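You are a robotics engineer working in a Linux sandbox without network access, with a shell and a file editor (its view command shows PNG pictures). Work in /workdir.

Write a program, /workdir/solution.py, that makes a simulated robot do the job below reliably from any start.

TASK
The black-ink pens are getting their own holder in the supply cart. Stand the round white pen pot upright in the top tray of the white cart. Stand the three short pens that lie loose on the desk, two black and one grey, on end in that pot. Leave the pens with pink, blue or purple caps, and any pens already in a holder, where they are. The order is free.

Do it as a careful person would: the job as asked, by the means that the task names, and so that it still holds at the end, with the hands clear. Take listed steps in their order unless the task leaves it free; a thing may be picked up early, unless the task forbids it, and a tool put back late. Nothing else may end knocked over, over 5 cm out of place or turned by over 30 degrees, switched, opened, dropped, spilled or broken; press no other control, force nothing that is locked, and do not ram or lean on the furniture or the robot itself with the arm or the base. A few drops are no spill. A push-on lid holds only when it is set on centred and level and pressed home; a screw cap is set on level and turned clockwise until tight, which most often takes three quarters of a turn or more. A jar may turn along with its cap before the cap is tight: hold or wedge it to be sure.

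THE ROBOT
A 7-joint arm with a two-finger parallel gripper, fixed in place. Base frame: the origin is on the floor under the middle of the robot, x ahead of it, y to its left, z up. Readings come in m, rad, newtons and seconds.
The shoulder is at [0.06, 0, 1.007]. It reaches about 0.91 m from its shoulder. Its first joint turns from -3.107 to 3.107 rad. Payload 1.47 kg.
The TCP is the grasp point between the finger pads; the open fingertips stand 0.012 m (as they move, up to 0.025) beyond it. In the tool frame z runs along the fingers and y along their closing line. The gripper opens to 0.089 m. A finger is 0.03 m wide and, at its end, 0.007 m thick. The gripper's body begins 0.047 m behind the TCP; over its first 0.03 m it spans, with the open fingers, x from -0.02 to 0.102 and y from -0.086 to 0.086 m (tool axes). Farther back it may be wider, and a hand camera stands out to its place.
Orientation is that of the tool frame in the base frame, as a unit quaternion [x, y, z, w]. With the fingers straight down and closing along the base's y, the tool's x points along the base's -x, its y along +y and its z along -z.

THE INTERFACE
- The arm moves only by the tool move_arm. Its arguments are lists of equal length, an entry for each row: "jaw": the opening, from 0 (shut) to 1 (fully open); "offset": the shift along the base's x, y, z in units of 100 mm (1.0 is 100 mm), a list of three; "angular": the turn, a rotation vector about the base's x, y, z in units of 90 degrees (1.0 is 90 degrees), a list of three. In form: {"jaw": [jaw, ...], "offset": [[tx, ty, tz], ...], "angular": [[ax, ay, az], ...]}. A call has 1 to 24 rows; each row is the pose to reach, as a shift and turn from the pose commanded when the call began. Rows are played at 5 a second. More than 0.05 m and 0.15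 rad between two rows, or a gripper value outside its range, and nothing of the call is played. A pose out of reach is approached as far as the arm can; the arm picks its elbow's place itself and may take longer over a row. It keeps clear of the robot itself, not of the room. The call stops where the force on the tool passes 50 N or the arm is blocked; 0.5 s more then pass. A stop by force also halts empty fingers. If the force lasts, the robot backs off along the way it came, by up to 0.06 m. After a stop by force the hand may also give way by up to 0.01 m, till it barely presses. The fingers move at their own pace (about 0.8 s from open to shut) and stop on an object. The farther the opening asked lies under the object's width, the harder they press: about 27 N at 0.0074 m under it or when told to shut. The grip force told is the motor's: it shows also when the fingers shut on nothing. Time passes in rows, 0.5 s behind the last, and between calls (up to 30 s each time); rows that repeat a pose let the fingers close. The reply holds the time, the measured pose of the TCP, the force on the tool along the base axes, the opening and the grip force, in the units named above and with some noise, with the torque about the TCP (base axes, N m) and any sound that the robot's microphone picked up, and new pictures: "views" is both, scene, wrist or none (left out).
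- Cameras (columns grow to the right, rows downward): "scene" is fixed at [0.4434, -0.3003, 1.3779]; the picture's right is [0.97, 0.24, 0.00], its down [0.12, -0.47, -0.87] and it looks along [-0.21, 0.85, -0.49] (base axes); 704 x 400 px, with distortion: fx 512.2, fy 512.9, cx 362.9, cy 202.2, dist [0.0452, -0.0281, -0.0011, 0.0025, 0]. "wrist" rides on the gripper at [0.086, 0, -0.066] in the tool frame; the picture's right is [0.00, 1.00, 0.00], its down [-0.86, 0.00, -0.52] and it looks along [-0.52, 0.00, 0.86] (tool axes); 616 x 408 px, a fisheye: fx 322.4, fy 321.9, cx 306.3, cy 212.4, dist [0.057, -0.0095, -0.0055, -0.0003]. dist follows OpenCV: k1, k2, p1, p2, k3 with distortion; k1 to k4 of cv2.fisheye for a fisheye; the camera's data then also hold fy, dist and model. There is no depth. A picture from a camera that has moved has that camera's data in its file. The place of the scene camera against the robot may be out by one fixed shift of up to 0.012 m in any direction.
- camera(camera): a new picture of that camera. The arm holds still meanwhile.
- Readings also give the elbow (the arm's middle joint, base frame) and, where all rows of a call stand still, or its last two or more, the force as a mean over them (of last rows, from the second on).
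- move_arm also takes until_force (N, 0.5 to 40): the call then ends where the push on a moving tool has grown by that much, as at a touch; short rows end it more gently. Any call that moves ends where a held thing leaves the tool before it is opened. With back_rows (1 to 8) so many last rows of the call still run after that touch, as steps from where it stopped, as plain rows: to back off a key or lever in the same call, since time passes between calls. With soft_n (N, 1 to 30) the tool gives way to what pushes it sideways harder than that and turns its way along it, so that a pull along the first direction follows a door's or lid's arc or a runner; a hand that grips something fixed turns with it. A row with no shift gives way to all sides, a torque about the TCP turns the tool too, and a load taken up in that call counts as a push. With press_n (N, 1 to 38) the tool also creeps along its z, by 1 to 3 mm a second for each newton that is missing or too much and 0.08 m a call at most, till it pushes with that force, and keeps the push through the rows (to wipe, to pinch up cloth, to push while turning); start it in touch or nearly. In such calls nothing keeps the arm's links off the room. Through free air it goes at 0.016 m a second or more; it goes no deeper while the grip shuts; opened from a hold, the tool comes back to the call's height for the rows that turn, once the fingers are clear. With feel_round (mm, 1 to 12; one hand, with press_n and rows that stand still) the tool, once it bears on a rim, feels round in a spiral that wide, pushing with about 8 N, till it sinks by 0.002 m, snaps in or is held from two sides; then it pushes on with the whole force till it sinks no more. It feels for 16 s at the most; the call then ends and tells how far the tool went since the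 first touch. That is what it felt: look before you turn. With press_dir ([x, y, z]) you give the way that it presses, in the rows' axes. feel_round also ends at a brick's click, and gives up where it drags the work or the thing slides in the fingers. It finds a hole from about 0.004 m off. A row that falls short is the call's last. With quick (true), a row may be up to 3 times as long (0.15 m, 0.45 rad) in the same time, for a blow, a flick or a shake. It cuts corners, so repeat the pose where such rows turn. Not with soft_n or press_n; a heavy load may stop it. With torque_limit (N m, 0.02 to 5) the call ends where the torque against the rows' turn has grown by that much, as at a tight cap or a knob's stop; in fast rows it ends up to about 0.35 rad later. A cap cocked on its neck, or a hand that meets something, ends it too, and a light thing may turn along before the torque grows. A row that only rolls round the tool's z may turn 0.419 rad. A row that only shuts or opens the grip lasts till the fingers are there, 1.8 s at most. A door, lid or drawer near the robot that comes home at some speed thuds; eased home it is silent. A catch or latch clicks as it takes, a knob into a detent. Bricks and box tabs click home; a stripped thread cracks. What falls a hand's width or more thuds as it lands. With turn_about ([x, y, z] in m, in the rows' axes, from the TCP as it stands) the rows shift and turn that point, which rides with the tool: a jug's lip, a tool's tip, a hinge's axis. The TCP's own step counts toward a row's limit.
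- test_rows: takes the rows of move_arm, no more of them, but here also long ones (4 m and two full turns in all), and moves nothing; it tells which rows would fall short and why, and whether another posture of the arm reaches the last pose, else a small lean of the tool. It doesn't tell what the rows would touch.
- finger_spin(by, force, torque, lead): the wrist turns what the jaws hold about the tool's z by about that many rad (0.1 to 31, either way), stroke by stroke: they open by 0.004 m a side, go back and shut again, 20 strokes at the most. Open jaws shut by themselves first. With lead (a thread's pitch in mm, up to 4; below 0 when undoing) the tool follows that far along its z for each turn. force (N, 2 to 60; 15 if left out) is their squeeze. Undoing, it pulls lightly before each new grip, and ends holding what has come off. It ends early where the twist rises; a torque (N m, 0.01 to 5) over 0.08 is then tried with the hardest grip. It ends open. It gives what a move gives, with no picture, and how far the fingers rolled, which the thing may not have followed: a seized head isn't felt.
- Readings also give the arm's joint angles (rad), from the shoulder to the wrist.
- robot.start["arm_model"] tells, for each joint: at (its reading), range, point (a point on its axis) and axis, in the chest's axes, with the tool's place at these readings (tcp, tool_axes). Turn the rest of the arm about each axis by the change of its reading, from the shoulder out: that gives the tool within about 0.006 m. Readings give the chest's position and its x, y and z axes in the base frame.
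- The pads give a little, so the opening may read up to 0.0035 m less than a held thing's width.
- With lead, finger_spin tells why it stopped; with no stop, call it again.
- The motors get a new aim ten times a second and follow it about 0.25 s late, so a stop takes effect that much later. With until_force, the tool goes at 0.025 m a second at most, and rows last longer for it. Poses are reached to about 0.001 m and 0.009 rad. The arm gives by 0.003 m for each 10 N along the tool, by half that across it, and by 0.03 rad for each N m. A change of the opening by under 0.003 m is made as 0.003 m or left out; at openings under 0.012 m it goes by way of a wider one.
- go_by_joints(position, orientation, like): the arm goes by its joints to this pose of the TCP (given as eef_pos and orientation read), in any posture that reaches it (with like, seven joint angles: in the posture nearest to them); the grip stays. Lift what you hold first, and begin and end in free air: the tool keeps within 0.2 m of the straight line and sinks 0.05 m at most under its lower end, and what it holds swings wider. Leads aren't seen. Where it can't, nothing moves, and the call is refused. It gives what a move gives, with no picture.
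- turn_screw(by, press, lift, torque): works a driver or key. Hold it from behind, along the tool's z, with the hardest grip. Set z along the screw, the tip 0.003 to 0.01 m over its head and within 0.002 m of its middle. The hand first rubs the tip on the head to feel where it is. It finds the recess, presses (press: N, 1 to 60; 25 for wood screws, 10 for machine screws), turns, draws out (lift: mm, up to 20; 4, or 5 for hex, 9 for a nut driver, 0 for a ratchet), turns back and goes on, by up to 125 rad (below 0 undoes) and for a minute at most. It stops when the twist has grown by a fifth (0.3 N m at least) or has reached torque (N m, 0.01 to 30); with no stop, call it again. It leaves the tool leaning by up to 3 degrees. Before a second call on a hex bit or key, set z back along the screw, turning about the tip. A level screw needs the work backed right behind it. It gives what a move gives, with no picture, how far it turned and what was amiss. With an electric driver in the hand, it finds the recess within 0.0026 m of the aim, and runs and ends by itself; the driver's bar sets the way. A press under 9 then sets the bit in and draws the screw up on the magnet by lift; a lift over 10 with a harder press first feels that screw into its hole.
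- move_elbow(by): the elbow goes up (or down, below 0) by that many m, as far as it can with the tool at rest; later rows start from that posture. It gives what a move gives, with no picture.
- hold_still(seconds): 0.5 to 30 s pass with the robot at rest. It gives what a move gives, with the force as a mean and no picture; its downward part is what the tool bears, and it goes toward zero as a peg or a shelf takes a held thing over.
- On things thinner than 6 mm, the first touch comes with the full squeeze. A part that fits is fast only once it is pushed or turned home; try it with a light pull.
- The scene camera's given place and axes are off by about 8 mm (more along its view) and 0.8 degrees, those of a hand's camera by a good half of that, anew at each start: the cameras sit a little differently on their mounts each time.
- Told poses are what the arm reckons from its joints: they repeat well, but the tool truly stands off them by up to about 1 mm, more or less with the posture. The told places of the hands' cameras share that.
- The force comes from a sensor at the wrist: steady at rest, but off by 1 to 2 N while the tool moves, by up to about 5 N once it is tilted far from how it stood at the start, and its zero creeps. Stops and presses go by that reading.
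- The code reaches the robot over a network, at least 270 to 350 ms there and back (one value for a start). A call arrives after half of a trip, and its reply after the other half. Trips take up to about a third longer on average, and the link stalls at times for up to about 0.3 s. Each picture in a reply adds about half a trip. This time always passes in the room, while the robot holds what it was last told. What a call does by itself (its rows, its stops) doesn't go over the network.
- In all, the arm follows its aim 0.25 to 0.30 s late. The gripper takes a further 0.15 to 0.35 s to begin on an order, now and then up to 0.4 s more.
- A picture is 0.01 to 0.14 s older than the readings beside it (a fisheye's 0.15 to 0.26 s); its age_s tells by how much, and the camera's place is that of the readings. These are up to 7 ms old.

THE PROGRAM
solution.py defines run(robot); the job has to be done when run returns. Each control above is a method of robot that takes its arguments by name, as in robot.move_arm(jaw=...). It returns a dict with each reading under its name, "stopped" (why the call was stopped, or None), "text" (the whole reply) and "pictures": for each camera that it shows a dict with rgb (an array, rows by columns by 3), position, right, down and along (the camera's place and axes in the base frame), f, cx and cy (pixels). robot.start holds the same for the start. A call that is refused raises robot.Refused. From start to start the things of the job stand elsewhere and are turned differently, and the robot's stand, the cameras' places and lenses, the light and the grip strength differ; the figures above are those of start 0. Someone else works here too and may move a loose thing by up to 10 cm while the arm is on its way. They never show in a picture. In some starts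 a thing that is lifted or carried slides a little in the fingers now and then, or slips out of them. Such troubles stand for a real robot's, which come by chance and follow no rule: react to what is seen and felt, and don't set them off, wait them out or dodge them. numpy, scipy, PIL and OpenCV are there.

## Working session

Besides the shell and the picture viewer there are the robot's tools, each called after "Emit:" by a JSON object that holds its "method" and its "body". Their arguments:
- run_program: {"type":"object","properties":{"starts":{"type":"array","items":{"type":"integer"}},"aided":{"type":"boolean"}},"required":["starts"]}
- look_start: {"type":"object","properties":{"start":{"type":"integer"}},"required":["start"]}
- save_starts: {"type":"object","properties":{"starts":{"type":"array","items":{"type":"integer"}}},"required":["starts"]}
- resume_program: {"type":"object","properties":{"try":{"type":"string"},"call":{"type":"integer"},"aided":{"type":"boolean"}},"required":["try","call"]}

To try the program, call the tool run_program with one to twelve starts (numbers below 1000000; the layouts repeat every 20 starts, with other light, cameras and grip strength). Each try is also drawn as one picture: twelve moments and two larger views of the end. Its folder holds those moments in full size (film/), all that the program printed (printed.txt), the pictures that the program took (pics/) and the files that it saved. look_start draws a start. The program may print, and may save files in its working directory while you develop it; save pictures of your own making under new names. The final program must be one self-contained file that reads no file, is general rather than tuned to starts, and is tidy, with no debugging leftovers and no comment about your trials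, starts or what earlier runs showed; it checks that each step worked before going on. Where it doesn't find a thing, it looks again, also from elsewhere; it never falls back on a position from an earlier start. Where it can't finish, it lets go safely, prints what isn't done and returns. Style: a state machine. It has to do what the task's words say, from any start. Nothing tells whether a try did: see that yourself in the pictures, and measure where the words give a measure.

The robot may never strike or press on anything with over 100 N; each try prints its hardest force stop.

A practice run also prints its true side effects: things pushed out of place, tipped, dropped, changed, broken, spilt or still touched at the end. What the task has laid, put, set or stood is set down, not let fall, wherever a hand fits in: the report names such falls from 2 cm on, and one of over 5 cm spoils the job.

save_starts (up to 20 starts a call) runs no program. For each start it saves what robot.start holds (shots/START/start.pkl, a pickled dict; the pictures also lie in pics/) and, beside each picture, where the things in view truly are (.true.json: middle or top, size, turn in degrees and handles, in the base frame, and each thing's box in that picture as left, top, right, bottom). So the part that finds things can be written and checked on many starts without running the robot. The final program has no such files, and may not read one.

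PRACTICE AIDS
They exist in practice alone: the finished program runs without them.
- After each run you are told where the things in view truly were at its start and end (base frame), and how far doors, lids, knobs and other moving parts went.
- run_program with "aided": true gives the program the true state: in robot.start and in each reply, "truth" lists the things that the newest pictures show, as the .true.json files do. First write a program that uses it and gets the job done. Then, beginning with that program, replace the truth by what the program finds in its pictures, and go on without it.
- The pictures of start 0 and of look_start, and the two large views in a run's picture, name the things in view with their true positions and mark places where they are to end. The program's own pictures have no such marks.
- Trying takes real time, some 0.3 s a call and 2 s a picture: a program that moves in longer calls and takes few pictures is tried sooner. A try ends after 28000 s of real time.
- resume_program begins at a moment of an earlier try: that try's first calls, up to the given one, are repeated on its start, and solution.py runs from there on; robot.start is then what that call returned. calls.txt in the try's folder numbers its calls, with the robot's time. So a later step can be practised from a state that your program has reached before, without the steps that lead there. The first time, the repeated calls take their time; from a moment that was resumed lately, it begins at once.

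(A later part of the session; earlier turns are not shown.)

```bash
cd /workdir/runs; ls -d 018* 015*; ls 018_start14; cat 018_start14/out.txt | head -150
```

```text
015_start0
015_start11
015_start12
015_start14
015_start27
015_start31
018_start0
018_start11
018_start12
018_start14
018_start27
018_start31
calls.txt
film
film.png
log.pkl
out.txt
pics
printed.txt
solution.py
   0.0 [0.3677 0.2327 1.124 ] [180.  -0.] F [0.0, 0.0, 0.0] op 0.0888 0.0 [ 0.8  -0.3  -0.13  1.89 -0.04  1.54 -2.46]  
STATE survey
   7.6 [0.5562 0.0619 1.1498] [ 7. 42.] F [-0.1, -1.4, -1.7] op 0.0888 0.2 [ 0.11 -0.42  0.01  2.26  0.    0.58  0.  ]  
   8.7 [0.556  0.0617 1.1503] [ 7. 42.] F [-0.7, -1.1, -1.6] op 0.0888 0.1 [ 0.11 -0.42  0.01  2.25  0.    0.58 -0.  ]  
   10.6 [0.4585 0.3016 1.1498] [37. 42.] F [-0.5, -1.6, -2.0] op 0.0888 0.0 [ 0.63 -0.43  0.01  2.26  0.01  0.57 -0.01]  
   11.7 [0.4591 0.3017 1.15  ] [37. 42.] F [-0.4, -1.4, -1.9] op 0.0888 0.0 [ 0.63 -0.42  0.01  2.26  0.01  0.57 -0.01]  
   14.3 [0.2555 0.4606 1.1497] [67. 42.] F [-0.5, -1.2, -1.7] op 0.0888 0.2 [ 1.14 -0.42  0.02  2.25  0.02  0.58 -0.01]  
   16.1 [0.2547 0.4612 1.1497] [67. 42.] F [-0.3, -1.1, -1.8] op 0.0888 0.0 [ 1.14 -0.42  0.03  2.25  0.02  0.58 -0.01]  
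    > mount_error 3 [-0.0075  0.0003  0.0085]
    > find_tray 3 Tray(centre=([0.6675, 0.0291, 0.792 ]), angle=(0.7853981633974483), score=(0.22454719))
    > find_tray 3 Tray(centre=([0.3577, 0.4235, 0.792 ]), angle=(2.371194490192345), score=(0.5031594))
    > find_tray 3 Tray(centre=([0.3509, 0.4278, 0.792 ]), angle=(2.371194490192345), score=(0.44962424))
    > find_pot_on_desk 3 Pot(rim=([0.7862, 0.0757, 0.858 ]), score=(0.6547099))
    > find_pot_on_desk 3 Pot(rim=([0.7869, 0.075 , 0.858 ]), score=(0.5222908))
    > find_pot_on_desk 3 Pot(rim=([0.4225, 0.4393, 0.858 ]), score=(0.16085437))
STATE find_tray
   24.5 [0.3777 0.4493 1.099 ] [55. 31.] F [0.2, -1.2, -2.0] op 0.0888 0.1 [ 1.01 -0.15 -0.05  2.03 -0.01  0.72  0.01]  
   25.6 [0.3764 0.4494 1.0999] [55. 31.] F [0.0, -1.0, -1.4] op 0.0888 0.0 [ 1.01 -0.15 -0.05  2.04 -0.02  0.72  0.01]  
    > find_tray 4 Tray(centre=([0.3588, 0.4265, 0.792 ]), angle=(2.371194490192345), score=(0.50019497))
    > free_spot 4 (([0.3082, 0.4738, 0.692 ]), (0.12026637102698327))
STATE find_pot
   30.3 [0.6564 0.0634 1.0997] [ 6. 42.] F [-0.6, -1.3, -1.5] op 0.0888 0.0 [ 0.12 -0.06 -0.01  2.06  0.01  0.41 -0.01]  
   32.1 [0.6566 0.0615 1.0998] [ 6. 42.] F [-0.5, -1.3, -1.6] op 0.0888 0.0 [ 0.12 -0.06 -0.02  2.06  0.01  0.41 -0.02]  
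    > find_pot_on_desk 5 Pot(rim=([0.7858, 0.0736, 0.858 ]), score=(0.7143122))
    > find_pot_in_tray 5 None
    > mount_error 5 [0. 0. 0.]
STATE grasp_pot
   36.2 [0.7652 0.0722 0.8975] [ 6. 24.] F [0.3, -0.7, -1.0] op 0.0888 0.1 [ 0.11  0.61 -0.01  1.54  0.    0.57  0.  ]  
   37.2 [0.7652 0.072  0.8977] [ 6. 24.] F [0.2, -0.7, -0.9] op 0.0888 0.0 [ 0.11  0.61 -0.01  1.55  0.    0.57  0.  ]  
      see 6 pen pot [0.785, 0.074, 0.809] 135.0 0 tool [-17.9  -0.3  89.1]
    > find_pot_on_desk 6 Pot(rim=([0.7835, 0.0743, 0.858 ]), score=(0.85537255))
   39.2 [0.7732 0.0739 0.8961] [ 6. 12.] F [0.1, -0.3, -0.6] op 0.0888 0.1 [ 0.1   0.79 -0.    1.16  0.    0.99  0.  ]  
   43.4 [0.785  0.074  0.8185] [ 6. 12.] F [0.3, -0.5, -0.3] op 0.0888 0.1 [ 0.11  0.92 -0.01  1.16  0.    0.85  0.  ]  
   45.3 [0.785  0.0739 0.8205] [ 6. 12.] F [0.4, -0.6, 2.0] op 0.0805 4.8 [ 0.11  0.92 -0.01  1.16  0.    0.85  0.  ]  
   47.0 [0.7853 0.0739 0.8205] [ 6. 12.] F [-0.2, -0.6, 2.1] op 0.0805 13.1 [ 0.11  0.92 -0.01  1.16  0.    0.85  0.  ]  
STATE lift_pot
   49.0 [0.7849 0.0741 0.8584] [ 6. 12.] F [0.1, -0.4, -1.5] op 0.08 12.8 [ 0.1   0.88 -0.    1.12  0.    0.94  0.  ]  
   50.1 [0.7849 0.074  0.8582] [ 6. 12.] F [0.2, -0.5, -1.5] op 0.08 13.0 [ 0.1   0.88 -0.    1.12  0.    0.94  0.  ]  
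      see 7 pen pot [0.785, 0.074, 0.846] 135.0 0 tool [-2.5  0.  12. ]
    > sag -0.001
   52.7 [0.7853 0.0737 0.9875] [ 6. 12.] F [0.5, -0.3, -1.4] op 0.08 13.2 [ 0.1   0.86 -0.    0.78  0.    1.3   0.  ]  
   53.8 [0.7854 0.0738 0.9877] [ 6. 12.] F [0.3, -0.2, -1.3] op 0.08 12.8 [ 0.1   0.86 -0.    0.78  0.    1.3   0.  ]  
      see 8 pen pot [0.785, 0.074, 0.976] 135.0 0 tool [-2.8 -0.2 11.4]
    > sag -0.002
STATE put_back
   56.2 [0.7852 0.0738 0.8753] [ 6. 13.] F [0.5, -0.4, -1.4] op 0.08 12.6 [ 0.1   0.85  0.    1.12  0.    0.95 -0.01]  
   59.3 [0.7859 0.0739 0.8286] [ 5. 12.] F [0.6, -0.6, -1.3] op 0.08 12.5 [ 0.1   0.92 -0.    1.13  0.    0.89  0.01]  
   61.6 [0.7857 0.0736 0.8211] [ 6. 12.] F [0.3, -0.4, 0.2] op 0.08 13.0 [ 0.1   0.92 -0.    1.15  0.    0.86  0.  ] stopped in row 7: the force on the tool changed by as much as was aske 
   63.5 [0.7857 0.0736 0.8211] [ 6. 12.] F [0.5, -0.5, -0.6] op 0.0888 0.1 [ 0.1   0.92 -0.    1.14  0.    0.86  0.  ]  
   65.8 [0.773  0.0726 0.8999] [ 6. 12.] F [0.5, -0.5, -0.9] op 0.0888 0.0 [ 0.1   0.78 -0.    1.17  0.    0.98  0.  ]  
STATE grasp_pot
   67.5 [0.7622 0.0723 0.8979] [ 6. 24.] F [0.3, -0.5, -1.0] op 0.0888 0.1 [0.1  0.6  0.   1.57 0.   0.56 0.  ]  
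   68.5 [0.7623 0.0724 0.8978] [ 6. 24.] F [0.4, -0.7, -1.0] op 0.0888 0.1 [0.1  0.6  0.   1.57 0.   0.56 0.  ]  
      see 9 pen pot [0.785, 0.074, 0.809] 135.0 0 tool [-15.6   0.8  90.3]
    > find_pot_on_desk 9 Pot(rim=([0.7844, 0.0737, 0.858 ]), score=(0.8325893))
   70.5 [0.7746 0.0728 0.8966] [ 6. 12.] F [0.6, -0.6, -0.4] op 0.0888 0.1 [ 0.1   0.8   0.    1.14  0.    1.   -0.  ]  
   74.8 [0.7858 0.0733 0.8175] [ 6. 12.] F [0.8, -0.2, -0.4] op 0.0888 0.0 [ 0.1   0.93  0.    1.15 -0.    0.86  0.  ]  
   76.6 [0.7862 0.0734 0.8201] [ 6. 12.] F [0.1, -0.5, 2.0] op 0.0812 5.7 [ 0.1   0.92  0.    1.15 -0.    0.86  0.  ]  
   78.5 [0.7869 0.0732 0.8201] [ 6. 13.] F [-0.3, -0.4, 2.9] op 0.0807 15.5 [ 0.1   0.92  0.    1.15 -0.    0.85  0.  ]  
STATE lift_pot
   80.5 [0.7861 0.0736 0.8572] [ 6. 12.] F [0.7, -0.4, -1.8] op 0.08 13.6 [ 0.1   0.88  0.    1.12 -0.    0.93  0.  ]  
   81.6 [0.7861 0.0736 0.8571] [ 6. 12.] F [0.6, -0.6, -1.7] op 0.08 13.5 [ 0.1   0.88  0.    1.12 -0.    0.93  0.  ]  
      see 10 pen pot [0.786, 0.074, 0.845] 135.0 0 tool [-2.6 -0.4 11.8]
    > sag 0.0
   84.3 [0.7865 0.0735 0.987 ] [ 6. 12.] F [0.5, -0.3, -1.4] op 0.08 14.0 [ 0.1   0.86  0.    0.78 -0.    1.29  0.  ]  
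   85.3 [0.7865 0.0735 0.9871] [ 6. 12.] F [0.2, -0.4, -1.4] op 0.08 13.5 [ 0.1   0.86  0.    0.78 -0.    1.29  0.  ]  
      see 11 pen pot [0.786, 0.073, 0.975] 135.0 0 tool [-3.1  0.4 11.7]
    > sag -0.001
STATE put_back
   87.8 [0.787  0.0731 0.8755] [ 6. 12.] F [0.5, -0.6, -1.2] op 0.08 13.8 [ 0.1   0.86  0.    1.09 -0.    0.97  0.  ]  
   90.8 [0.7863 0.0738 0.8278] [ 6. 12.] F [0.7, -0.6, -1.0] op 0.08 13.8 [ 0.1   0.92  0.    1.14 -0.    0.87  0.  ]  
   93.1 [0.786  0.0736 0.8209] [ 6. 12.] F [0.1, -0.7, 0.4] op 0.08 13.2 [ 0.1   0.92  0.    1.15 -0.    0.86  0.  ] stopped in row 7: the force on the tool changed by as much as was aske 
   95.0 [0.7861 0.0736 0.8209] [ 6. 12.] F [0.3, -0.4, -0.4] op 0.0888 0.1 [ 0.1   0.92  0.    1.15 -0.    0.86  0.  ]  
   97.2 [0.7738 0.0721 0.8994] [ 6. 12.] F [0.7, -0.5, -0.7] op 0.0888 0.2 [ 0.1   0.78  0.    1.17 -0.    0.98  0.  ]  
STATE grasp_pot
   98.9 [0.7631 0.0717 0.8976] [ 6. 24.] F [0.2, -1.2, -1.0] op 0.0888 0.0 [ 0.1   0.6   0.    1.56 -0.    0.56  0.  ]  
   100.0 [0.7634 0.0717 0.8978] [ 6. 24.] F [0.4, -1.0, -1.0] op 0.0888 0.0 [ 0.1   0.6   0.    1.56 -0.    0.56  0.  ]  
      see 12 pen pot [0.786, 0.074, 0.809] 135.0 0 tool [-15.4   0.1  90.4]
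    > find_pot_on_desk 12 Pot(rim=([0.7847, 0.0746, 0.858 ]), score=(0.82185566))
   101.9 [0.7742 0.0734 0.8972] [ 6. 12.] F [0.5, -0.4, -0.4] op 0.0888 0.0 [ 0.1   0.79  0.    1.15 -0.    0.99  0.  ]  
   106.3 [0.7864 0.0748 0.817 ] [ 6. 12.] F [0.3, -0.5, -0.1] op 0.0888 0.2 [ 0.1   0.94  0.    1.13 -0.    0.87  0.  ]  
   108.2 [0.7868 0.0747 0.8195] [ 6. 12.] F [0.6, -1.2, 2.2] op 0.0821 7.9 [ 0.1   0.93  0.    1.14 -0.01  0.85  0.  ]  
   109.8 [0.7872 0.0745 0.8198] [ 6. 12.] F [0.0, -1.2, 2.8] op 0.0817 15.5 [ 0.1   0.93  0.    1.14 -0.    0.86 -0.01]  
STATE lift_pot
   111.9 [0.7861 0.0749 0.8575] [ 6. 12.] F [0.7, -0.8, -1.6] op 0.08 11.3 [ 0.1   0.88  0.01  1.1  -0.    0.94 -0.01]  
   113.0 [0.7861 0.0749 0.8573] [ 6. 12.] F [0.6, -0.8, -1.5] op 0.08 11.4 [ 0.1   0.88  0.01  1.11 -0.    0.94 -0.01]  
      see 13 pen pot [0.786, 0.075, 0.845] 135.0 0 tool [-2.6 -0.1 12. ]
    > sag 0.0
   115.8 [0.7871 0.0745 0.9863] [ 6. 12.] F [0.2, -0.8, -1.6] op 0.08 11.8 [ 0.1   0.86  0.    0.78 -0.01  1.28  0.  ]  
   116.8 [0.7873 0.0747 0.9864] [ 6. 12.] F [0.3, -0.9, -1.4] op 0.08 11.2 [ 0.1   0.86  0.    0.78 -0.01  1.29  0.  ]  
      see 14 pen pot [0.787, 0.075, 0.974] 135.0 0 tool [-2.9 -0.4 12.1]
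    > sag 0.0
STATE put_back
   120.0 [0.7876 0.0745 0.8758] [ 6. 12.] F [0.4, -0.9, 0.5] op 0.0789 7.1 [ 0.1   0.87  0.    1.08 -0.01  0.98  0.  ]  
   121.4 [0.7878 0.0748 0.8757] [ 6. 12.] F [0.5, -0.7, 0.2] op 0.0789 7.2 [ 0.1   0.87  0.    1.08 -0.01  0.98  0.  ] stopped in row 3: the force on the tool changed by as much as was aske 
   123.2 [0.7878 0.0747 0.8757] [ 6. 13.] F [0.5, -1.0, -0.8] op 0.0883 0.1 [ 0.1   0.87  0.01  1.09 -0.    0.97  0.  ]  
   125.5 [0.7742 0.0732 0.9541] [ 6. 12.] F [0.8, -0.9, -0.7] op 0.0883 0.0 [ 0.1   0.76  0.01  1.05 -0.01  1.12 -0.  ]  
STATE grasp_pot
   127.2 [0.7638 0.0726 0.8976] [ 6. 24.] F [0.4, -1.5, -1.0] op 0.0883 0.1 [ 0.1   0.61  0.    1.56 -0.01  0.56  0.01]  
   128.2 [0.7641 0.0725 0.898 ] [ 6. 24.] F [0.5, -1.5, -0.9] op 0.0883 0.1 [ 0.1   0.61  0.    1.56 -0.01  0.56  0.01]  
      see 15 pen pot [0.788, 0.075, 0.809] 134.0 0 tool [-14.5  -0.2  91. ]
    > find_pot_on_desk 15 Pot(rim=([0.7865, 0.0753, 0.858 ]), score=(0.81668884))
   130.2 [0.7763 0.0744 0.8966] [ 6. 12.] F [0.8, -0.7, -0.5] op 0.0883 0.1 [ 0.1   0.8   0.01  1.14 -0.    0.99  0.  ]  
   134.4 [0.7884 0.075  0.8174] [ 6. 12.] F [0.5, -0.9, -0.6] op 0.0883 0.0 [ 0.1   0.94  0.01  1.12 -0.    0.86  0.  ]  
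   136.3 [0.7893 0.0746 0.8199] [ 6. 12.] F [0.3, -1.0, 2.0] op 0.0812 7.2 [ 0.1   0.94  0.    1.11 -0.01  0.88  0.01]  
   138.2 [0.7894 0.0747 0.8201] [ 6. 12.] F [-0.3, -1.2, 2.6] op 0.0812 15.8 [ 0.1   0.95  0.    1.11 -0.01  0.88  0.01]  
STATE lift_pot
   140.2 [0.7883 0.0752 0.8578] [ 6. 12.] F [0.7, -0.6, -1.5] op 0.08 13.1 [ 0.1   0.9   0.01  1.08 -0.01  0.96  0.  ]  
   141.3 [0.7883 0.0752 0.8575] [ 6. 12.] F [0.8, -0.7, -1.5] op 0.08 12.9 [ 0.1   0.9   0.01  1.08 -0.01  0.96  0.  ]  
      see 16 pen pot [0.788, 0.075, 0.845] 134.0 0 tool [-2.9  0.2 12.2]
    > sag 0.0
   143.9 [0.789  0.0741 0.9873] [ 6. 12.] F [0.3, -0.7, -1.3] op 0.08 13.2 [ 0.1   0.9   0.01  0.7  -0.01  1.33  0.  ]  
   145.0 [0.789  0.0741 0.9871] [ 6. 12.] F [0.6, -0.7, -1.4] op 0.08 12.5 [ 0.1   0.9   0.01  0.7  -0.01  1.33  0.  ]  
      see 17 pen pot [0.789, 0.074, 0.975] 134.0 0 tool [-2.5  0.1 11.8]
    > sag 0.0
STATE put_back
   147.4 [0.7893 0.0744 0.8753] [ 6. 12.] F [0.5, -1.1, -1.3] op 0.08 12.3 [ 0.1   0.89  0.01  1.05 -0.01  1.    0.  ]  
   150.5 [0.7892 0.0744 0.8273] [ 6. 12.] F [0.9, -0.8, -1.4] op 0.08 13.0 [ 0.1   0.94  0.01  1.1  -0.01  0.9   0.  ]  
   152.7 [0.7897 0.0745 0.8212] [ 6. 12.] F [0.5, -0.3, 0.1] op 0.08 12.8 [ 0.1   0.95  0.01  1.1  -0.01  0.89  0.  ] stopped in row 7: the force on the tool changed by as much as was aske 
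   154.5 [0.7897 0.0745 0.8212] [ 6. 12.] F [0.5, -0.7, -0.3] op 0.0888 0.0 [ 0.1   0.95  0.01  1.1  -0.01  0.89  0.  ]  
   156.8 [0.7766 0.0734 0.9   ] [ 6. 12.] F [0.6, -0.8, -0.7] op 0.0888 0.0 [ 0.1   0.8   0.01  1.13 -0.01  1.    0.  ]  
STATE grasp_pot
   158.4 [0.7664 0.0726 0.8979] [ 6. 24.] F [0.7, -1.3, -1.3] op 0.0888 0.0 [ 0.09  0.61  0.01  1.54 -0.01  0.57  0.  ]  
   159.5 [0.7665 0.0727 0.8976] [ 6. 24.] F [0.6, -1.3, -1.2] op 0.0888 0.0 [ 0.09  0.62  0.01  1.54 -0.01  0.57  0.  ]  
      see 18 pen pot [0.789, 0.074, 0.809] 134.0 0 tool [-15.4   1.1  90.1]
    > find_pot_on_desk 18 Pot(rim=([0.7879, 0.0745, 0.858 ]), score=(0.82652116))
   161.4 [0.7774 0.0737 0.8963] [ 6. 12.] F [0.4, -0.7, -0.6] op 0.0888 0.0 [ 0.09  0.8   0.01  1.13 -0.01  0.99  0.  ]  
   165.7 [0.7893 0.0739 0.8182] [ 6. 12.] F [0.6, -0.6, -0.4] op 0.0888 0.1 [ 0.09  0.95  0.01  1.11 -0.01  0.87  0.  ]  
   167.5 [0.7899 0.0741 0.8199] [ 6. 12.] F [1.0, -0.4, 1.9] op 0.0812 6.1 [ 0.09  0.94  0.01  1.12 -0.01  0.87  0.  ]  
   169.4 [0.79   0.0744 0.8201] [ 6. 12.] F [0.5, -1.0, 2.4] op 0.0807 15.2 [ 0.1   0.95  0.01  1.11 -0.01  0.88  0.  ]  
STATE lift_pot
   171.5 [0.7895 0.0745 0.8578] [ 6. 12.] F [0.4, -0.7, -1.7] op 0.08 12.4 [ 0.1   0.9   0.01  1.08 -0.01  0.95  0.  ]  
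   172.5 [0.7895 0.0745 0.8577] [ 6. 12.] F [0.7, -0.8, -1.5] op 0.08 12.7 [ 0.1   0.9   0.01  1.08 -0.01  0.95  0.  ]  
      see 19 pen pot [0.79, 0.075, 0.846] 134.0 0 tool [-1.9 -0.5 11.6]
    > sag 0.0
   175.3 [0.7896 0.074  0.9876] [ 6. 12.] F [0.5, -0.5, -1.4] op 0.08 13.0 [ 0.09  0.91  0.01  0.7  -0.    1.33 -0.  ]  
   176.4 [0.7896 0.0741 0.9876] [ 6. 12.] F [0.4, -0.3, -1.3] op 0.08 13.1 [ 0.09  0.91  0.01  0.7  -0.    1.33 -0.  ]  
      see 20 pen pot [0.79, 0.074, 0.975] 134.0 0 tool [-2.2  0.2 12.4]
    > sag 0.001
STATE put_back
   178.8 [0.7894 0.0744 0.8744] [ 6. 12.] F [0.6, -0.7, -1.3] op 0.08 12.7 [ 0.1   0.88  0.01  1.06 -0.01  0.99  0.  ]  
   181.9 [0.7897 0.0748 0.8287] [ 6. 12.] F [0.4, -0.9, -1.2] op 0.08 12.7 [ 0.1   0.94  0.01  1.1  -0.01  0.9   0.  ]  
   184.2 [0.7901 0.0741 0.821 ] [ 6. 12.] F [0.4, -0.6, -0.1] op 0.08 13.0 [ 0.09  0.95  0.01  1.1  -0.01  0.88  0.  ] stopped in row 7: the force on the tool changed by as much as was aske 
   186.0 [0.7901 0.0741 0.821 ] [ 6. 12.] F [0.4, -0.6, -0.3] op 0.0888 0.1 [ 0.09  0.95  0.01  1.1  -0.01  0.88  0.  ]  
   188.3 [0.7774 0.0721 0.8997] [ 6. 12.] F [0.6, -0.6, -0.6] op 0.0888 0.0 [ 0.09  0.8   0.01  1.13 -0.01  1.    0.  ]  
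STATE grasp_pot
   189.9 [0.7672 0.0727 0.898 ] [ 6. 24.] F [0.6, -0.9, -0.9] op 0.0888 0.1 [ 0.09  0.62  0.01  1.53 -0.01  0.57  0.01]  
   191.0 [0.7674 0.0727 0.8978] [ 6. 24.] F [0.6, -0.8, -0.7] op 0.0888 0.0 [ 0.09  0.62  0.01  1.53 -0.01  0.57  0.01]  
      see 21 pen pot [0.79, 0.074, 0.809] 134.0 0 tool [-15.4   1.2  90.3]
    > find_pot_on_desk 21 Pot(rim=([0.7887, 0.0745, 0.858 ]), score=(0.84651077))
```

```bash
cd /workdir/runs; for s in 0 11 12 14 27 31; do echo "=== $s"; grep -n -B9 '^!!' 018_start$s/out.txt | grep -v 'STATE' | cut -c1-150 | sed -E 's/\[ ?[-0-9. ]+\]  *$//' | head -70; done | head -330
```

```text
=== 0
100-    > find_pot_on_desk 15 Pot(rim=([0.4873, 0.6384, 0.858 ]), score=(0.93714166))
101-   125.5 [0.4783 0.6232 0.8977] [56. 20.] F [-0.1, -0.4, 0.0] op 0.0888 0.0 
102-   129.8 [0.4884 0.6409 0.8208] [56. 20.] F [-0.2, 0.1, 1.3] op 0.0888 0.1 
103-   131.6 [0.4887 0.6406 0.821 ] [56. 20.] F [0.0, -0.2, 0.6] op 0.082 10.7 
105-   134.2 [0.489  0.6412 0.8607] [56. 20.] F [-0.1, -0.1, -1.0] op 0.082 9.9 
106-   135.3 [0.489  0.6413 0.8609] [56. 20.] F [-0.1, -0.1, -0.9] op 0.082 10.2 
107-      see 16 pen pot [0.487, 0.639, 0.822] -88.0 1 tool [-16.2  -0.2  35.5]
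108-    > sag 0.027
109:!! The pot slid in the fingers; taking it anew.
--
236-   295.7 [0.4854 0.6455 0.8211] [57. 20.] F [0.0, -0.2, 0.4] op 0.0888 0.0 
237-   297.6 [0.4856 0.6454 0.8214] [57. 20.] F [0.3, -0.1, 0.4] op 0.0816 8.0 
238-   299.2 [0.4856 0.6453 0.8215] [57. 20.] F [0.3, -0.2, 0.6] op 0.0816 21.1 
240-   301.8 [0.4861 0.6453 0.8606] [57. 20.] F [0.1, -0.2, -0.6] op 0.0816 16.3 
241-   302.9 [0.4861 0.6452 0.8606] [57. 20.] F [0.2, -0.3, -0.6] op 0.0816 16.8 
242-      see 33 pen pot [0.485, 0.643, 0.848] -90.0 0 tool [-6.6  0.3 11. ]
243-    > sag -0.002
244-   305.0 [0.4855 0.6455 0.9581] [57. 20.] F [0.1, -0.1, 0.1] op 0.0752 0.0 [ 0.92  0.95  0.15  0.77 -0.14  1.09  0.04] stopped in row 6: the held 
245:!! LIFT_POT: stopped in row 6: the held thing left the tool; the commanded pose is now the measured one
--
311-   387.3 [0.4699 0.631  0.8975] [57. 20.] F [0.2, -0.7, 0.3] op 0.0888 0.1 
312-   391.6 [0.4812 0.6486 0.8212] [57. 20.] F [0.2, -0.5, 0.7] op 0.0888 0.1 
313-   393.4 [0.4813 0.6486 0.8214] [57. 20.] F [0.4, -0.4, 0.9] op 0.0808 4.4 
314-   395.3 [0.4813 0.6486 0.8215] [57. 20.] F [0.3, -0.6, 0.9] op 0.0808 15.4 
316-   397.4 [0.4814 0.648  0.8608] [57. 20.] F [0.3, -0.6, -0.3] op 0.0804 15.4 
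317-   398.4 [0.4814 0.648  0.8608] [57. 20.] F [0.2, -0.6, -0.2] op 0.0804 14.3 
318-      see 43 pen pot [0.48, 0.645, 0.809] -95.0 0 tool [-21.1   0.5  47.4]
319-    > sag 0.043
320:!! The pot slid in the fingers; taking it anew.
--
369-   461.4 [-0.0651  0.6051  0.8087] [102.  20.] F [0.1, -0.5, -0.7] op 0.08 13.0 
370-   464.5 [-0.0648  0.6047  0.7625] [102.  20.] F [0.2, -0.6, -0.7] op 0.08 13.9 
371-   466.4 [-0.0653  0.6045  0.7573] [102.  20.] F [0.1, -0.6, -0.7] op 0.08 13.3 [ 1.48  0.66  0.27  1.93 -0.53  0.26  0.38] stopped in row 5: the 
372-   468.4 [-0.0649  0.6042  0.7578] [102.  20.] F [-0.1, -0.4, 0.2] op 0.0888 0.1 
373-   470.6 [-0.0615  0.5841  0.834 ] [102.  20.] F [0.2, -0.7, 0.1] op 0.0888 0.0 
375-   471.7 [-0.0615  0.5842  0.8339] [102.  20.] F [0.2, -0.7, 0.1] op 0.0888 0.0 
376-      see 50 pen pot [-0.064, 0.601, 0.741] -52.0 0 tool [-15.8   0.8  93.1]
377-    > find_pot_in_tray 50 Pot(rim=([-0.0655,  0.6024,  0.79  ]), score=(0.8660051))
378:!! The pot stands in the top tray with the three pens in it.
=== 11
61-   77.7 [0.5817 0.6484 0.871 ] [51. 36.] F [-0.7, -0.4, -0.9] op 0.0819 20.9 
62-      see 10 pen pot [0.579, 0.644, 0.849] -143.0 0 tool [-17.1   0.6  14.8]
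63-    > sag -0.001
64-   80.3 [0.5813 0.6485 0.9973] [51. 36.] F [-0.5, -0.4, -0.8] op 0.0819 20.3 
65-   81.4 [0.5815 0.6484 0.9975] [51. 36.] F [-0.5, -0.5, -1.0] op 0.0819 20.5 
66-      see 11 pen pot [0.579, 0.644, 0.976] -143.0 1 tool [-16.7   1.   14.4]
67-    > sag 0.002
69-   83.4 [0.5817 0.6486 0.9066] [51. 36.] F [-0.6, -0.5, 0.0] op 0.0757 0.0 [ 0.88  1.03  0.03  0.91 -0.04  0.58  0.01] stopped in row 5: the held t
70:!! PUT_BACK: stopped in row 5: the held thing left the tool; the commanded pose is now the measured one
--
109-    > find_pot_in_tray 20 None
110-   129.7 [-0.0357  0.4905  1.1002] [101.  28.] F [-0.5, -0.2, -0.1] op 0.0884 0.1 
111-   131.6 [-0.0372  0.4905  1.1001] [101.  28.] F [-0.4, -0.6, -0.1] op 0.0884 0.0 
112-    > find_pot_on_desk 21 None
113-    > find_pot_in_tray 21 None
114-   136.6 [0.5598 0.0115 1.1   ] [ 1. 28.] F [-0.5, 0.1, 0.1] op 0.0884 0.1 
115-   138.4 [0.5599 0.0103 1.1   ] [ 1. 28.] F [-0.4, 0.0, 0.0] op 0.0884 0.0 
116-    > find_pot_on_desk 22 None
117-    > find_pot_in_tray 22 None
118:!! Not finished: the pot, standing upright, was not found.
119:!! The pot does not stand in the tray.
120:!! 3 of the 3 pens do not stand in the pot.
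=== 12
73-   97.9 [0.4701 0.5985 0.8967] [56. 16.] F [0.3, 0.6, -0.1] op 0.0888 0.0 
74-   102.1 [0.4797 0.6125 0.8193] [55. 16.] F [-0.1, 0.2, 0.2] op 0.0888 0.1 
75-   104.0 [0.4799 0.6127 0.8208] [55. 16.] F [0.6, -0.3, 3.1] op 0.082 12.9 
77-   106.0 [0.4791 0.6127 0.8592] [55. 16.] F [0.0, 0.1, -0.8] op 0.082 12.8 
78-   107.0 [0.4791 0.6127 0.8592] [55. 16.] F [0.0, 0.0, -0.8] op 0.082 13.4 
79-      see 16 pen pot [0.478, 0.611, 0.847] -34.0 0 tool [-5.3  0.1 11.2]
80-    > sag -0.001
81-   109.9 [0.4803 0.6126 0.9879] [55. 16.] F [-0.1, 0.2, 0.2] op 0.0784 0.2 [ 1.    0.84 -0.06  0.84  0.05  1.18 -0.01] stopped in row 8: the held t
82:!! LIFT_POT: stopped in row 8: the held thing left the tool; the commanded pose is now the measured one
--
122-    > find_pot_on_desk 22 Pot(rim=([0.4868, 0.6268, 0.858 ]), score=(0.8751296))
123-   155.8 [0.4767 0.6126 0.8975] [56. 20.] F [-0.3, -0.4, 0.2] op 0.0888 0.1 
124-   160.0 [0.4886 0.6292 0.8213] [56. 20.] F [-0.2, -0.2, 0.5] op 0.0888 0.0 
125-   161.9 [0.4886 0.629  0.8211] [56. 20.] F [-0.2, -0.3, 0.4] op 0.082 10.8 
127-   163.9 [0.489  0.6287 0.8604] [56. 20.] F [-0.1, -0.5, -0.7] op 0.0816 10.2 
128-   164.9 [0.489  0.6286 0.8608] [56. 20.] F [-0.2, -0.2, -0.7] op 0.0816 10.9 
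129-      see 23 pen pot [0.487, 0.626, 0.826] -30.0 0 tool [-15.   -0.1  31.6]
130-    > sag 0.025
131:!! The pot slid in the fingers; taking it anew.
--
147-   186.6 [0.4866 0.6294 0.8604] [56. 20.] F [-0.4, -0.5, -0.4] op 0.0816 10.4 
148-      see 25 pen pot [0.485, 0.627, 0.848] -29.0 0 tool [-7.   0.  10.7]
149-    > sag -0.001
150-   189.2 [0.4863 0.6303 0.9879] [56. 20.] F [-0.2, -0.2, -0.5] op 0.0816 11.2 
151-   190.3 [0.4865 0.6301 0.9878] [56. 20.] F [-0.1, -0.1, -0.5] op 0.0816 10.3 
152-      see 26 pen pot [0.485, 0.628, 0.976] -29.0 0 tool [-6.5 -0.1 10.2]
153-    > sag 0.0
155-   192.5 [0.4869 0.6304 0.8767] [56. 20.] F [0.2, -0.7, 1.5] op 0.0788 0.8 [ 0.93  0.89  0.08  1.09 -0.09  0.81  0.04] stopped in row 7: the held 
156:!! PUT_BACK: stopped in row 7: the held thing left the tool; the commanded pose is now the measured one
--
175-   211.1 [0.4753 0.6164 0.8975] [56. 20.] F [-0.2, -0.2, 0.4] op 0.0888 0.0 
176-   215.4 [0.486  0.6325 0.8205] [56. 20.] F [-0.3, -0.2, 0.3] op 0.0888 0.1 
177-   217.4 [0.4862 0.6327 0.8213] [56. 20.] F [-0.4, 0.0, 0.9] op 0.0816 11.1 
179-   219.5 [0.486  0.6326 0.8608] [56. 20.] F [-0.2, -0.1, -0.6] op 0.0816 10.8 
180-   220.5 [0.486  0.6326 0.8606] [56. 20.] F [-0.2, -0.3, -0.6] op 0.0816 10.8 
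181-      see 30 pen pot [0.485, 0.63, 0.849] -29.0 0 tool [-6.5  0.6 10. ]
182-    > sag -0.002
183-   222.2 [0.4866 0.6329 0.9402] [56. 20.] F [-0.4, -0.8, 0.8] op 0.0788 0.1 [ 0.95  0.86  0.05  0.96 -0.04  0.96  0.02] stopped in row 5: the held
184:!! LIFT_POT: stopped in row 5: the held thing left the tool; the commanded pose is now the measured one
--
261-   318.8 [0.5419 0.713  0.8768] [56. 44.] F [-0.4, -0.3, -0.6] op 0.0804 15.9 
262-      see 41 pen pot [0.542, 0.713, 0.81] -18.0 0 tool [-46.3  -0.1  48.2]
263-    > sag 0.0
264-   321.4 [0.5418 0.7128 1.0033] [56. 44.] F [-0.4, -0.1, -0.5] op 0.0804 15.2 
265-   322.4 [0.5419 0.7127 1.0035] [56. 44.] F [-0.3, 0.0, -0.8] op 0.0804 15.4 
266-      see 42 pen pot [0.542, 0.713, 0.937] -18.0 0 tool [-45.9  -0.2  48.1]
267-    > sag 0.0
269-   324.3 [0.5425 0.7127 0.9264] [56. 44.] F [-0.4, 0.1, 0.9] op 0.074 0.0 [ 0.95  1.11  0.06  0.8  -0.08  0.47  0.03] stopped in row 5: the held t
270:!! PUT_BACK: stopped in row 5: the held thing left the tool; the commanded pose is now the measured one
--
385-   474.9 [0.5417 0.7188 0.8405] [56. 48.] F [0.2, -0.4, 2.7] op 0.0888 0.0 
386-   477.4 [0.5415 0.7185 0.8403] [56. 48.] F [-0.1, -0.1, 3.3] op 0.0804 5.8 
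387-   479.1 [0.5414 0.7185 0.8404] [56. 48.] F [-0.3, -0.4, 3.4] op 0.0804 15.2 
389-   481.1 [0.5415 0.719  0.8782] [56. 48.] F [-0.5, -0.3, 0.1] op 0.0804 16.0 
390-   482.2 [0.5416 0.719  0.8787] [56. 48.] F [-0.4, -0.2, 0.1] op 0.0804 15.7 
391-      see 58 pen pot [0.538, 0.713, 0.847] -19.0 0 tool [-28.2   0.4  16. ]
392-    > sag 0.001
393-   484.7 [0.5411 0.7188 1.0082] [56. 48.] F [0.0, -0.5, 0.6] op 0.074 0.2 [ 0.96  1.04  0.06  0.72 -0.08  0.54  0.04] stopped in row 8: the held t
394:!! LIFT_POT: stopped in row 8: the held thing left the tool; the commanded pose is now the measured one
--
432-    > find_pot_in_tray 67 None
433-   527.2 [-0.0805  0.4799  1.0998] [106.  28.] F [0.1, -0.2, 0.8] op 0.0888 0.1 
434-   528.2 [-0.0795  0.4799  1.0997] [106.  28.] F [-0.2, -0.3, 0.8] op 0.0888 0.1 
435-    > find_pot_on_desk 68 None
436-    > find_pot_in_tray 68 None
437-   532.8 [0.557  0.0547 1.0997] [ 6. 28.] F [-0.1, -0.1, 1.0] op 0.0888 0.0 
438-   534.6 [0.5569 0.0547 1.0997] [ 6. 28.] F [-0.1, -0.3, 1.1] op 0.0888 0.1 
439-    > find_pot_on_desk 69 None
440-    > find_pot_in_tray 69 None
441:!! Not finished: the pot, standing upright, was not found.
=== 14
175-   223.8 [0.7795 0.075  0.8963] [ 6. 12.] F [0.6, -0.4, -0.2] op 0.0888 0.0 
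176-   228.1 [0.7913 0.0757 0.8179] [ 6. 12.] F [0.5, -0.7, 0.0] op 0.0888 0.1 
177-   230.0 [0.7917 0.0759 0.8202] [ 6. 12.] F [0.5, -0.9, 2.6] op 0.0807 4.9 
178-   231.6 [0.792  0.0759 0.8203] [ 6. 12.] F [0.0, -1.1, 2.8] op 0.0807 13.3 
180-   233.7 [0.7911 0.0757 0.8578] [ 6. 12.] F [0.5, -0.6, -1.4] op 0.08 12.5 
181-   234.8 [0.7911 0.0757 0.8578] [ 6. 12.] F [0.7, -0.6, -1.4] op 0.08 12.5 
182-      see 25 pen pot [0.789, 0.076, 0.82] 134.0 0 tool [-9.9 -0.6 36.5]
183-    > sag 0.027
184:!! The pot slid in the fingers; taking it anew.
--
201-   258.0 [0.7911 0.0763 0.8578] [ 6. 12.] F [0.5, -0.7, -1.0] op 0.08 10.8 
202-      see 27 pen pot [0.79, 0.076, 0.846] 134.0 0 tool [-3.6  0.2 11.3]
203-    > sag -0.001
204-   260.6 [0.7919 0.0764 0.9877] [ 6. 12.] F [0.6, -0.5, -0.9] op 0.08 11.4 
205-   261.7 [0.7919 0.0764 0.9873] [ 6. 12.] F [0.7, -0.5, -1.1] op 0.08 11.5 
206-      see 28 pen pot [0.791, 0.076, 0.975] 134.0 0 tool [-3.6  0.3 11.8]
207-    > sag -0.001
209-   263.8 [0.7918 0.0765 0.8969] [ 6. 12.] F [0.8, -0.6, 0.2] op 0.0759 0.0 [ 0.1   0.88  0.02  1.   -0.02  1.04  0.01] stopped in row 5: the held 
210:!! PUT_BACK: stopped in row 5: the held thing left the tool; the commanded pose is now the measured one
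--
240-      see 33 pen pot [0.735, 0.089, 0.809] 135.0 0 tool [-17.2   0.5  89.6]
241-    > find_pot_on_desk 33 Pot(rim=([0.7336, 0.0891, 0.858 ]), score=(0.8502296))
242-   293.9 [0.7343 0.0886 0.8958] [ 7. -0.] F [0.5, 0.1, 0.2] op 0.0888 0.1 
243-   298.2 [0.7335 0.089  0.8161] [ 7. -0.] F [0.6, -0.3, 1.0] op 0.0888 0.0 
244-   300.1 [0.7344 0.0894 0.8191] [7. 0.] F [0.3, -0.5, 3.7] op 0.0835 12.3 
246-   302.1 [0.7334 0.0891 0.8568] [ 7. -0.] F [0.4, -0.1, -0.5] op 0.08 2.7 
247-   303.2 [0.7334 0.0891 0.8566] [ 7. -0.] F [0.4, -0.3, -0.7] op 0.08 2.6 
248-      see 34 pen pot [0.734, 0.089, 0.841] 136.0 0 tool [ 0.6  0.2 15.6]
249:!! LIFT_POT: the pot is no longer in the fingers
--
268-   323.8 [0.7333 0.0893 0.8954] [8. 0.] F [0.6, -0.5, 0.7] op 0.0888 0.1 
269-   328.1 [0.733  0.09   0.8163] [ 7. -0.] F [0.6, -0.5, 0.8] op 0.0888 0.0 
270-   329.9 [0.7337 0.0901 0.8191] [7. 0.] F [0.4, -0.6, 3.5] op 0.0835 12.9 
272-   332.0 [0.733  0.0898 0.8564] [ 7. -0.] F [0.8, -0.2, -0.4] op 0.08 3.1 
273-   333.0 [0.7331 0.0898 0.8563] [ 7. -0.] F [0.6, -0.3, -0.5] op 0.08 3.3 
274-      see 38 pen pot [0.734, 0.09, 0.843] 136.0 0 tool [ 1.  -0.1 13.3]
275-    > sag 0.0
276-   335.6 [0.7337 0.0902 0.9847] [7. 0.] F [0.4, -0.1, 0.7] op 0.0789 0.1 [ 0.12  0.9   0.03  0.65 -0.02  1.59  0.01] stopped in row 8: the held th
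277:!! LIFT_POT: stopped in row 8: the held thing left the tool; the commanded pose is now the measured one
--
293-      see 41 pen pot [0.739, 0.085, 0.809] 136.0 0 tool [-17.9   0.1  89.6]
294-    > find_pot_on_desk 41 Pot(rim=([0.7379, 0.0848, 0.858 ]), score=(0.8347677))
295-   352.6 [0.7378 0.0849 0.8956] [7. 0.] F [0.6, -0.6, 0.8] op 0.0888 0.0 
296-   356.8 [0.7378 0.0847 0.8163] [ 7. -0.] F [0.6, -0.6, 0.7] op 0.0888 0.1 
297-   358.9 [0.7386 0.0849 0.8193] [7. 0.] F [0.4, -0.6, 3.8] op 0.0833 11.7 
299-   360.9 [0.738  0.0849 0.8561] [ 7. -0.] F [0.7, -0.7, -0.3] op 0.08 3.2 
300-   362.0 [0.7379 0.0849 0.8558] [ 7. -0.] F [0.7, -0.6, -0.3] op 0.08 2.9 
301-      see 42 pen pot [0.739, 0.085, 0.843] 136.0 0 tool [ 1.2  0.1 12.8]
302:!! LIFT_POT: the pot is no longer in the fingers
--
321-   381.4 [0.7364 0.0838 0.8964] [7. 4.] F [0.4, -0.7, 0.6] op 0.0888 0.0 
322-   385.9 [0.7398 0.0843 0.8158] [7. 4.] F [0.6, -0.7, 0.9] op 0.0888 0.0 
323-   387.9 [0.7407 0.0844 0.8187] [7. 4.] F [0.4, -1.6, 3.8] op 0.0835 12.1 
325-   390.0 [0.7401 0.0843 0.8558] [7. 4.] F [0.6, -0.7, -0.4] op 0.0805 4.4 
326-   391.0 [0.7401 0.0843 0.8557] [7. 4.] F [0.4, -0.8, -0.4] op 0.0805 4.5 
327-      see 46 pen pot [0.741, 0.085, 0.843] 138.0 0 tool [ 0.1 -0.6 12.7]
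328-    > sag 0.001
329-   393.4 [0.7404 0.0844 0.9704] [7. 4.] F [0.0, -1.1, 0.3] op 0.0789 0.0 [ 0.11  0.78  0.02  0.92 -0.02  1.37  0.  ] stopped in row 7: the held th
330:!! LIFT_POT: stopped in row 7: the held thing left the tool; the commanded pose is now the measured one
--
346-      see 49 pen pot [0.738, 0.09, 0.809] 136.0 0 tool [-17.8   0.2  89.2]
347-    > find_pot_on_desk 49 Pot(rim=([0.7361, 0.0901, 0.858 ]), score=(0.8592645))
348-   410.6 [0.7353 0.09   0.8957] [7. 0.] F [0.6, -1.1, 0.8] op 0.0888 0.1 
349-   414.9 [0.7365 0.09   0.8162] [7. 0.] F [0.6, -0.8, 1.0] op 0.0888 0.0 
350-   416.8 [0.7374 0.0896 0.8191] [8. 0.] F [0.3, -0.9, 3.5] op 0.0835 11.9 
352-   418.8 [0.7364 0.0901 0.8561] [8. 0.] F [0.8, -0.8, -0.2] op 0.08 3.2 
353-   419.9 [0.7366 0.0902 0.8568] [8. 0.] F [0.9, -0.8, -0.3] op 0.08 2.8 
354-      see 50 pen pot [0.737, 0.09, 0.844] 136.0 0 tool [ 0.4  0.3 12.8]
355:!! LIFT_POT: the pot is no longer in the fingers
--
=== 27
147-   204.4 [0.4424 0.6673 0.8608] [60. 20.] F [0.1, -0.2, -0.6] op 0.0815 11.8 
148-      see 25 pen pot [0.441, 0.665, 0.849] 68.0 0 tool [-6.5 -0.1 10.2]
149-    > sag 0.001
150-   207.1 [0.4419 0.6672 0.9883] [60. 20.] F [0.1, 0.1, -0.6] op 0.0815 10.4 
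151-   208.2 [0.442  0.6672 0.9886] [60. 20.] F [-0.1, 0.0, -0.6] op 0.0815 11.0 
152-      see 26 pen pot [0.441, 0.665, 0.976] 68.0 0 tool [-6.5  0.2 11. ]
153-    > sag -0.001
155-   210.9 [0.4417 0.6668 0.8763] [60. 20.] F [-0.1, -0.1, 0.2] op 0.0788 0.4 [ 0.98  0.93  0.12  1.03 -0.13  0.84  0.06] stopped in row 7: the held
156:!! PUT_BACK: stopped in row 7: the held thing left the tool; the commanded pose is now the measured one
--
252-   334.0 [0.4399 0.6761 0.8607] [61. 20.] F [-0.2, -0.2, -0.3] op 0.08 16.2 
253-      see 39 pen pot [0.439, 0.674, 0.848] 61.0 0 tool [-6.4  0.2 11.2]
254-    > sag 0.0
255-   336.7 [0.4397 0.6768 0.9889] [61. 20.] F [0.3, -0.2, -0.5] op 0.08 15.8 
256-   337.8 [0.4398 0.6767 0.9889] [61. 20.] F [0.2, -0.3, -0.6] op 0.08 15.8 
257-      see 40 pen pot [0.439, 0.674, 0.976] 61.0 0 tool [-7.   0.6 11.2]
258-    > sag 0.0
260-   339.8 [0.4396 0.6763 0.902 ] [61. 20.] F [0.1, 0.1, 0.0] op 0.076 0.0 [ 0.97  0.96  0.17  0.92 -0.17  0.92  0.06] stopped in row 5: the held th
261:!! PUT_BACK: stopped in row 5: the held thing left the tool; the commanded pose is now the measured one
--
342-   447.7 [-0.0732  0.6519  0.8086] [101.  21.] F [0.0, -0.3, -0.6] op 0.08 16.4 
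343-   450.8 [-0.0735  0.6529  0.7613] [101.  21.] F [0.1, -0.3, -0.6] op 0.08 15.9 
344-   452.5 [-0.0734  0.6529  0.7584] [101.  21.] F [0.1, -0.6, 0.4] op 0.08 16.3 [ 1.61  0.76  0.17  1.73 -0.31  0.32  0.22] stopped in row 4: the f
345-   454.6 [-0.0735  0.6531  0.7584] [101.  20.] F [-0.3, -0.1, 0.0] op 0.0887 0.2 
346-   456.9 [-0.069   0.6324  0.835 ] [101.  20.] F [0.0, -0.3, 0.1] op 0.0887 0.0 
348-   458.0 [-0.0693  0.6321  0.8346] [101.  20.] F [0.2, -0.3, 0.1] op 0.0887 0.0 
349-      see 52 pen pot [-0.073, 0.651, 0.741] 101.0 0 tool [-14.6  -0.8  94.4]
350-    > find_pot_in_tray 52 Pot(rim=([-0.0762,  0.6502,  0.79  ]), score=(0.8510027))
351:!! The pot stands in the top tray with the three pens in it.
=== 31
41-    > find_pot_on_desk 9 Pot(rim=([0.5739, 0.6352, 0.858 ]), score=(0.73445225))
42-   57.4 [0.5567 0.6147 0.8988] [51. 32.] F [1.1, 0.0, 0.2] op 0.0888 0.1 
43-   61.6 [0.5772 0.6388 0.8278] [51. 32.] F [1.2, 0.1, 0.2] op 0.0888 0.1 
44-   63.7 [0.5772 0.6388 0.828 ] [51. 32.] F [0.7, 0.1, 0.1] op 0.082 13.0 
46-   66.7 [0.5767 0.6391 0.8677] [51. 32.] F [0.8, 0.3, -0.3] op 0.082 13.2 
47-   67.8 [0.5768 0.639  0.8677] [51. 32.] F [0.7, 0.0, -0.1] op 0.082 13.8 
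48-      see 10 pen pot [0.572, 0.634, 0.809] -144.0 0 tool [-36.7  -0.7  46.3]
49-    > sag 0.044
50:!! The pot slid in the fingers; taking it anew.
--
60-   78.7 [0.5575 0.6122 0.8989] [51. 32.] F [0.7, 0.1, 0.0] op 0.0888 0.0 
61-   83.0 [0.5771 0.6369 0.8277] [51. 32.] F [0.8, 0.0, 0.1] op 0.0888 0.1 
62-   85.0 [0.5769 0.637  0.8279] [51. 32.] F [0.6, -0.1, 0.2] op 0.082 13.7 
64-   87.2 [0.5771 0.637  0.8678] [51. 32.] F [0.8, 0.0, -0.8] op 0.082 13.6 
65-   88.2 [0.5771 0.637  0.8676] [51. 32.] F [0.9, 0.1, -0.7] op 0.082 13.2 
66-      see 12 pen pot [0.573, 0.633, 0.849] -144.0 0 tool [-14.7  -0.7  12.8]
67-    > sag 0.0
68-   90.4 [0.5773 0.6376 0.9588] [51. 32.] F [1.0, 0.3, -0.4] op 0.0788 0.2 [ 0.87  1.    0.04  0.78 -0.04  0.81  0.02] stopped in row 6: the held th
69:!! LIFT_POT: stopped in row 6: the held thing left the tool; the commanded pose is now the measured one
--
108-    > find_pot_in_tray 21 None
109-   142.0 [-0.0335  0.4915  1.0997] [101.  28.] F [0.6, -0.5, -0.4] op 0.0888 0.1 
110-   143.9 [-0.0348  0.4905  1.0998] [101.  28.] F [0.8, -0.5, -0.6] op 0.0888 0.0 
111-    > find_pot_on_desk 22 None
112-    > find_pot_in_tray 22 None
113-   148.6 [0.5597 0.0077 1.1002] [ 1. 28.] F [0.5, 0.6, 0.5] op 0.0888 0.0 
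114-   149.7 [0.56   0.0082 1.1003] [ 1. 28.] F [0.7, 0.3, 0.5] op 0.0888 0.0 
115-    > find_pot_on_desk 23 None
116-    > find_pot_in_tray 23 None
117:!! Not finished: the pot, standing upright, was not found.
118:!! The pot does not stand in the tray.
119:!! 3 of the 3 pens do not stand in the pot.
```

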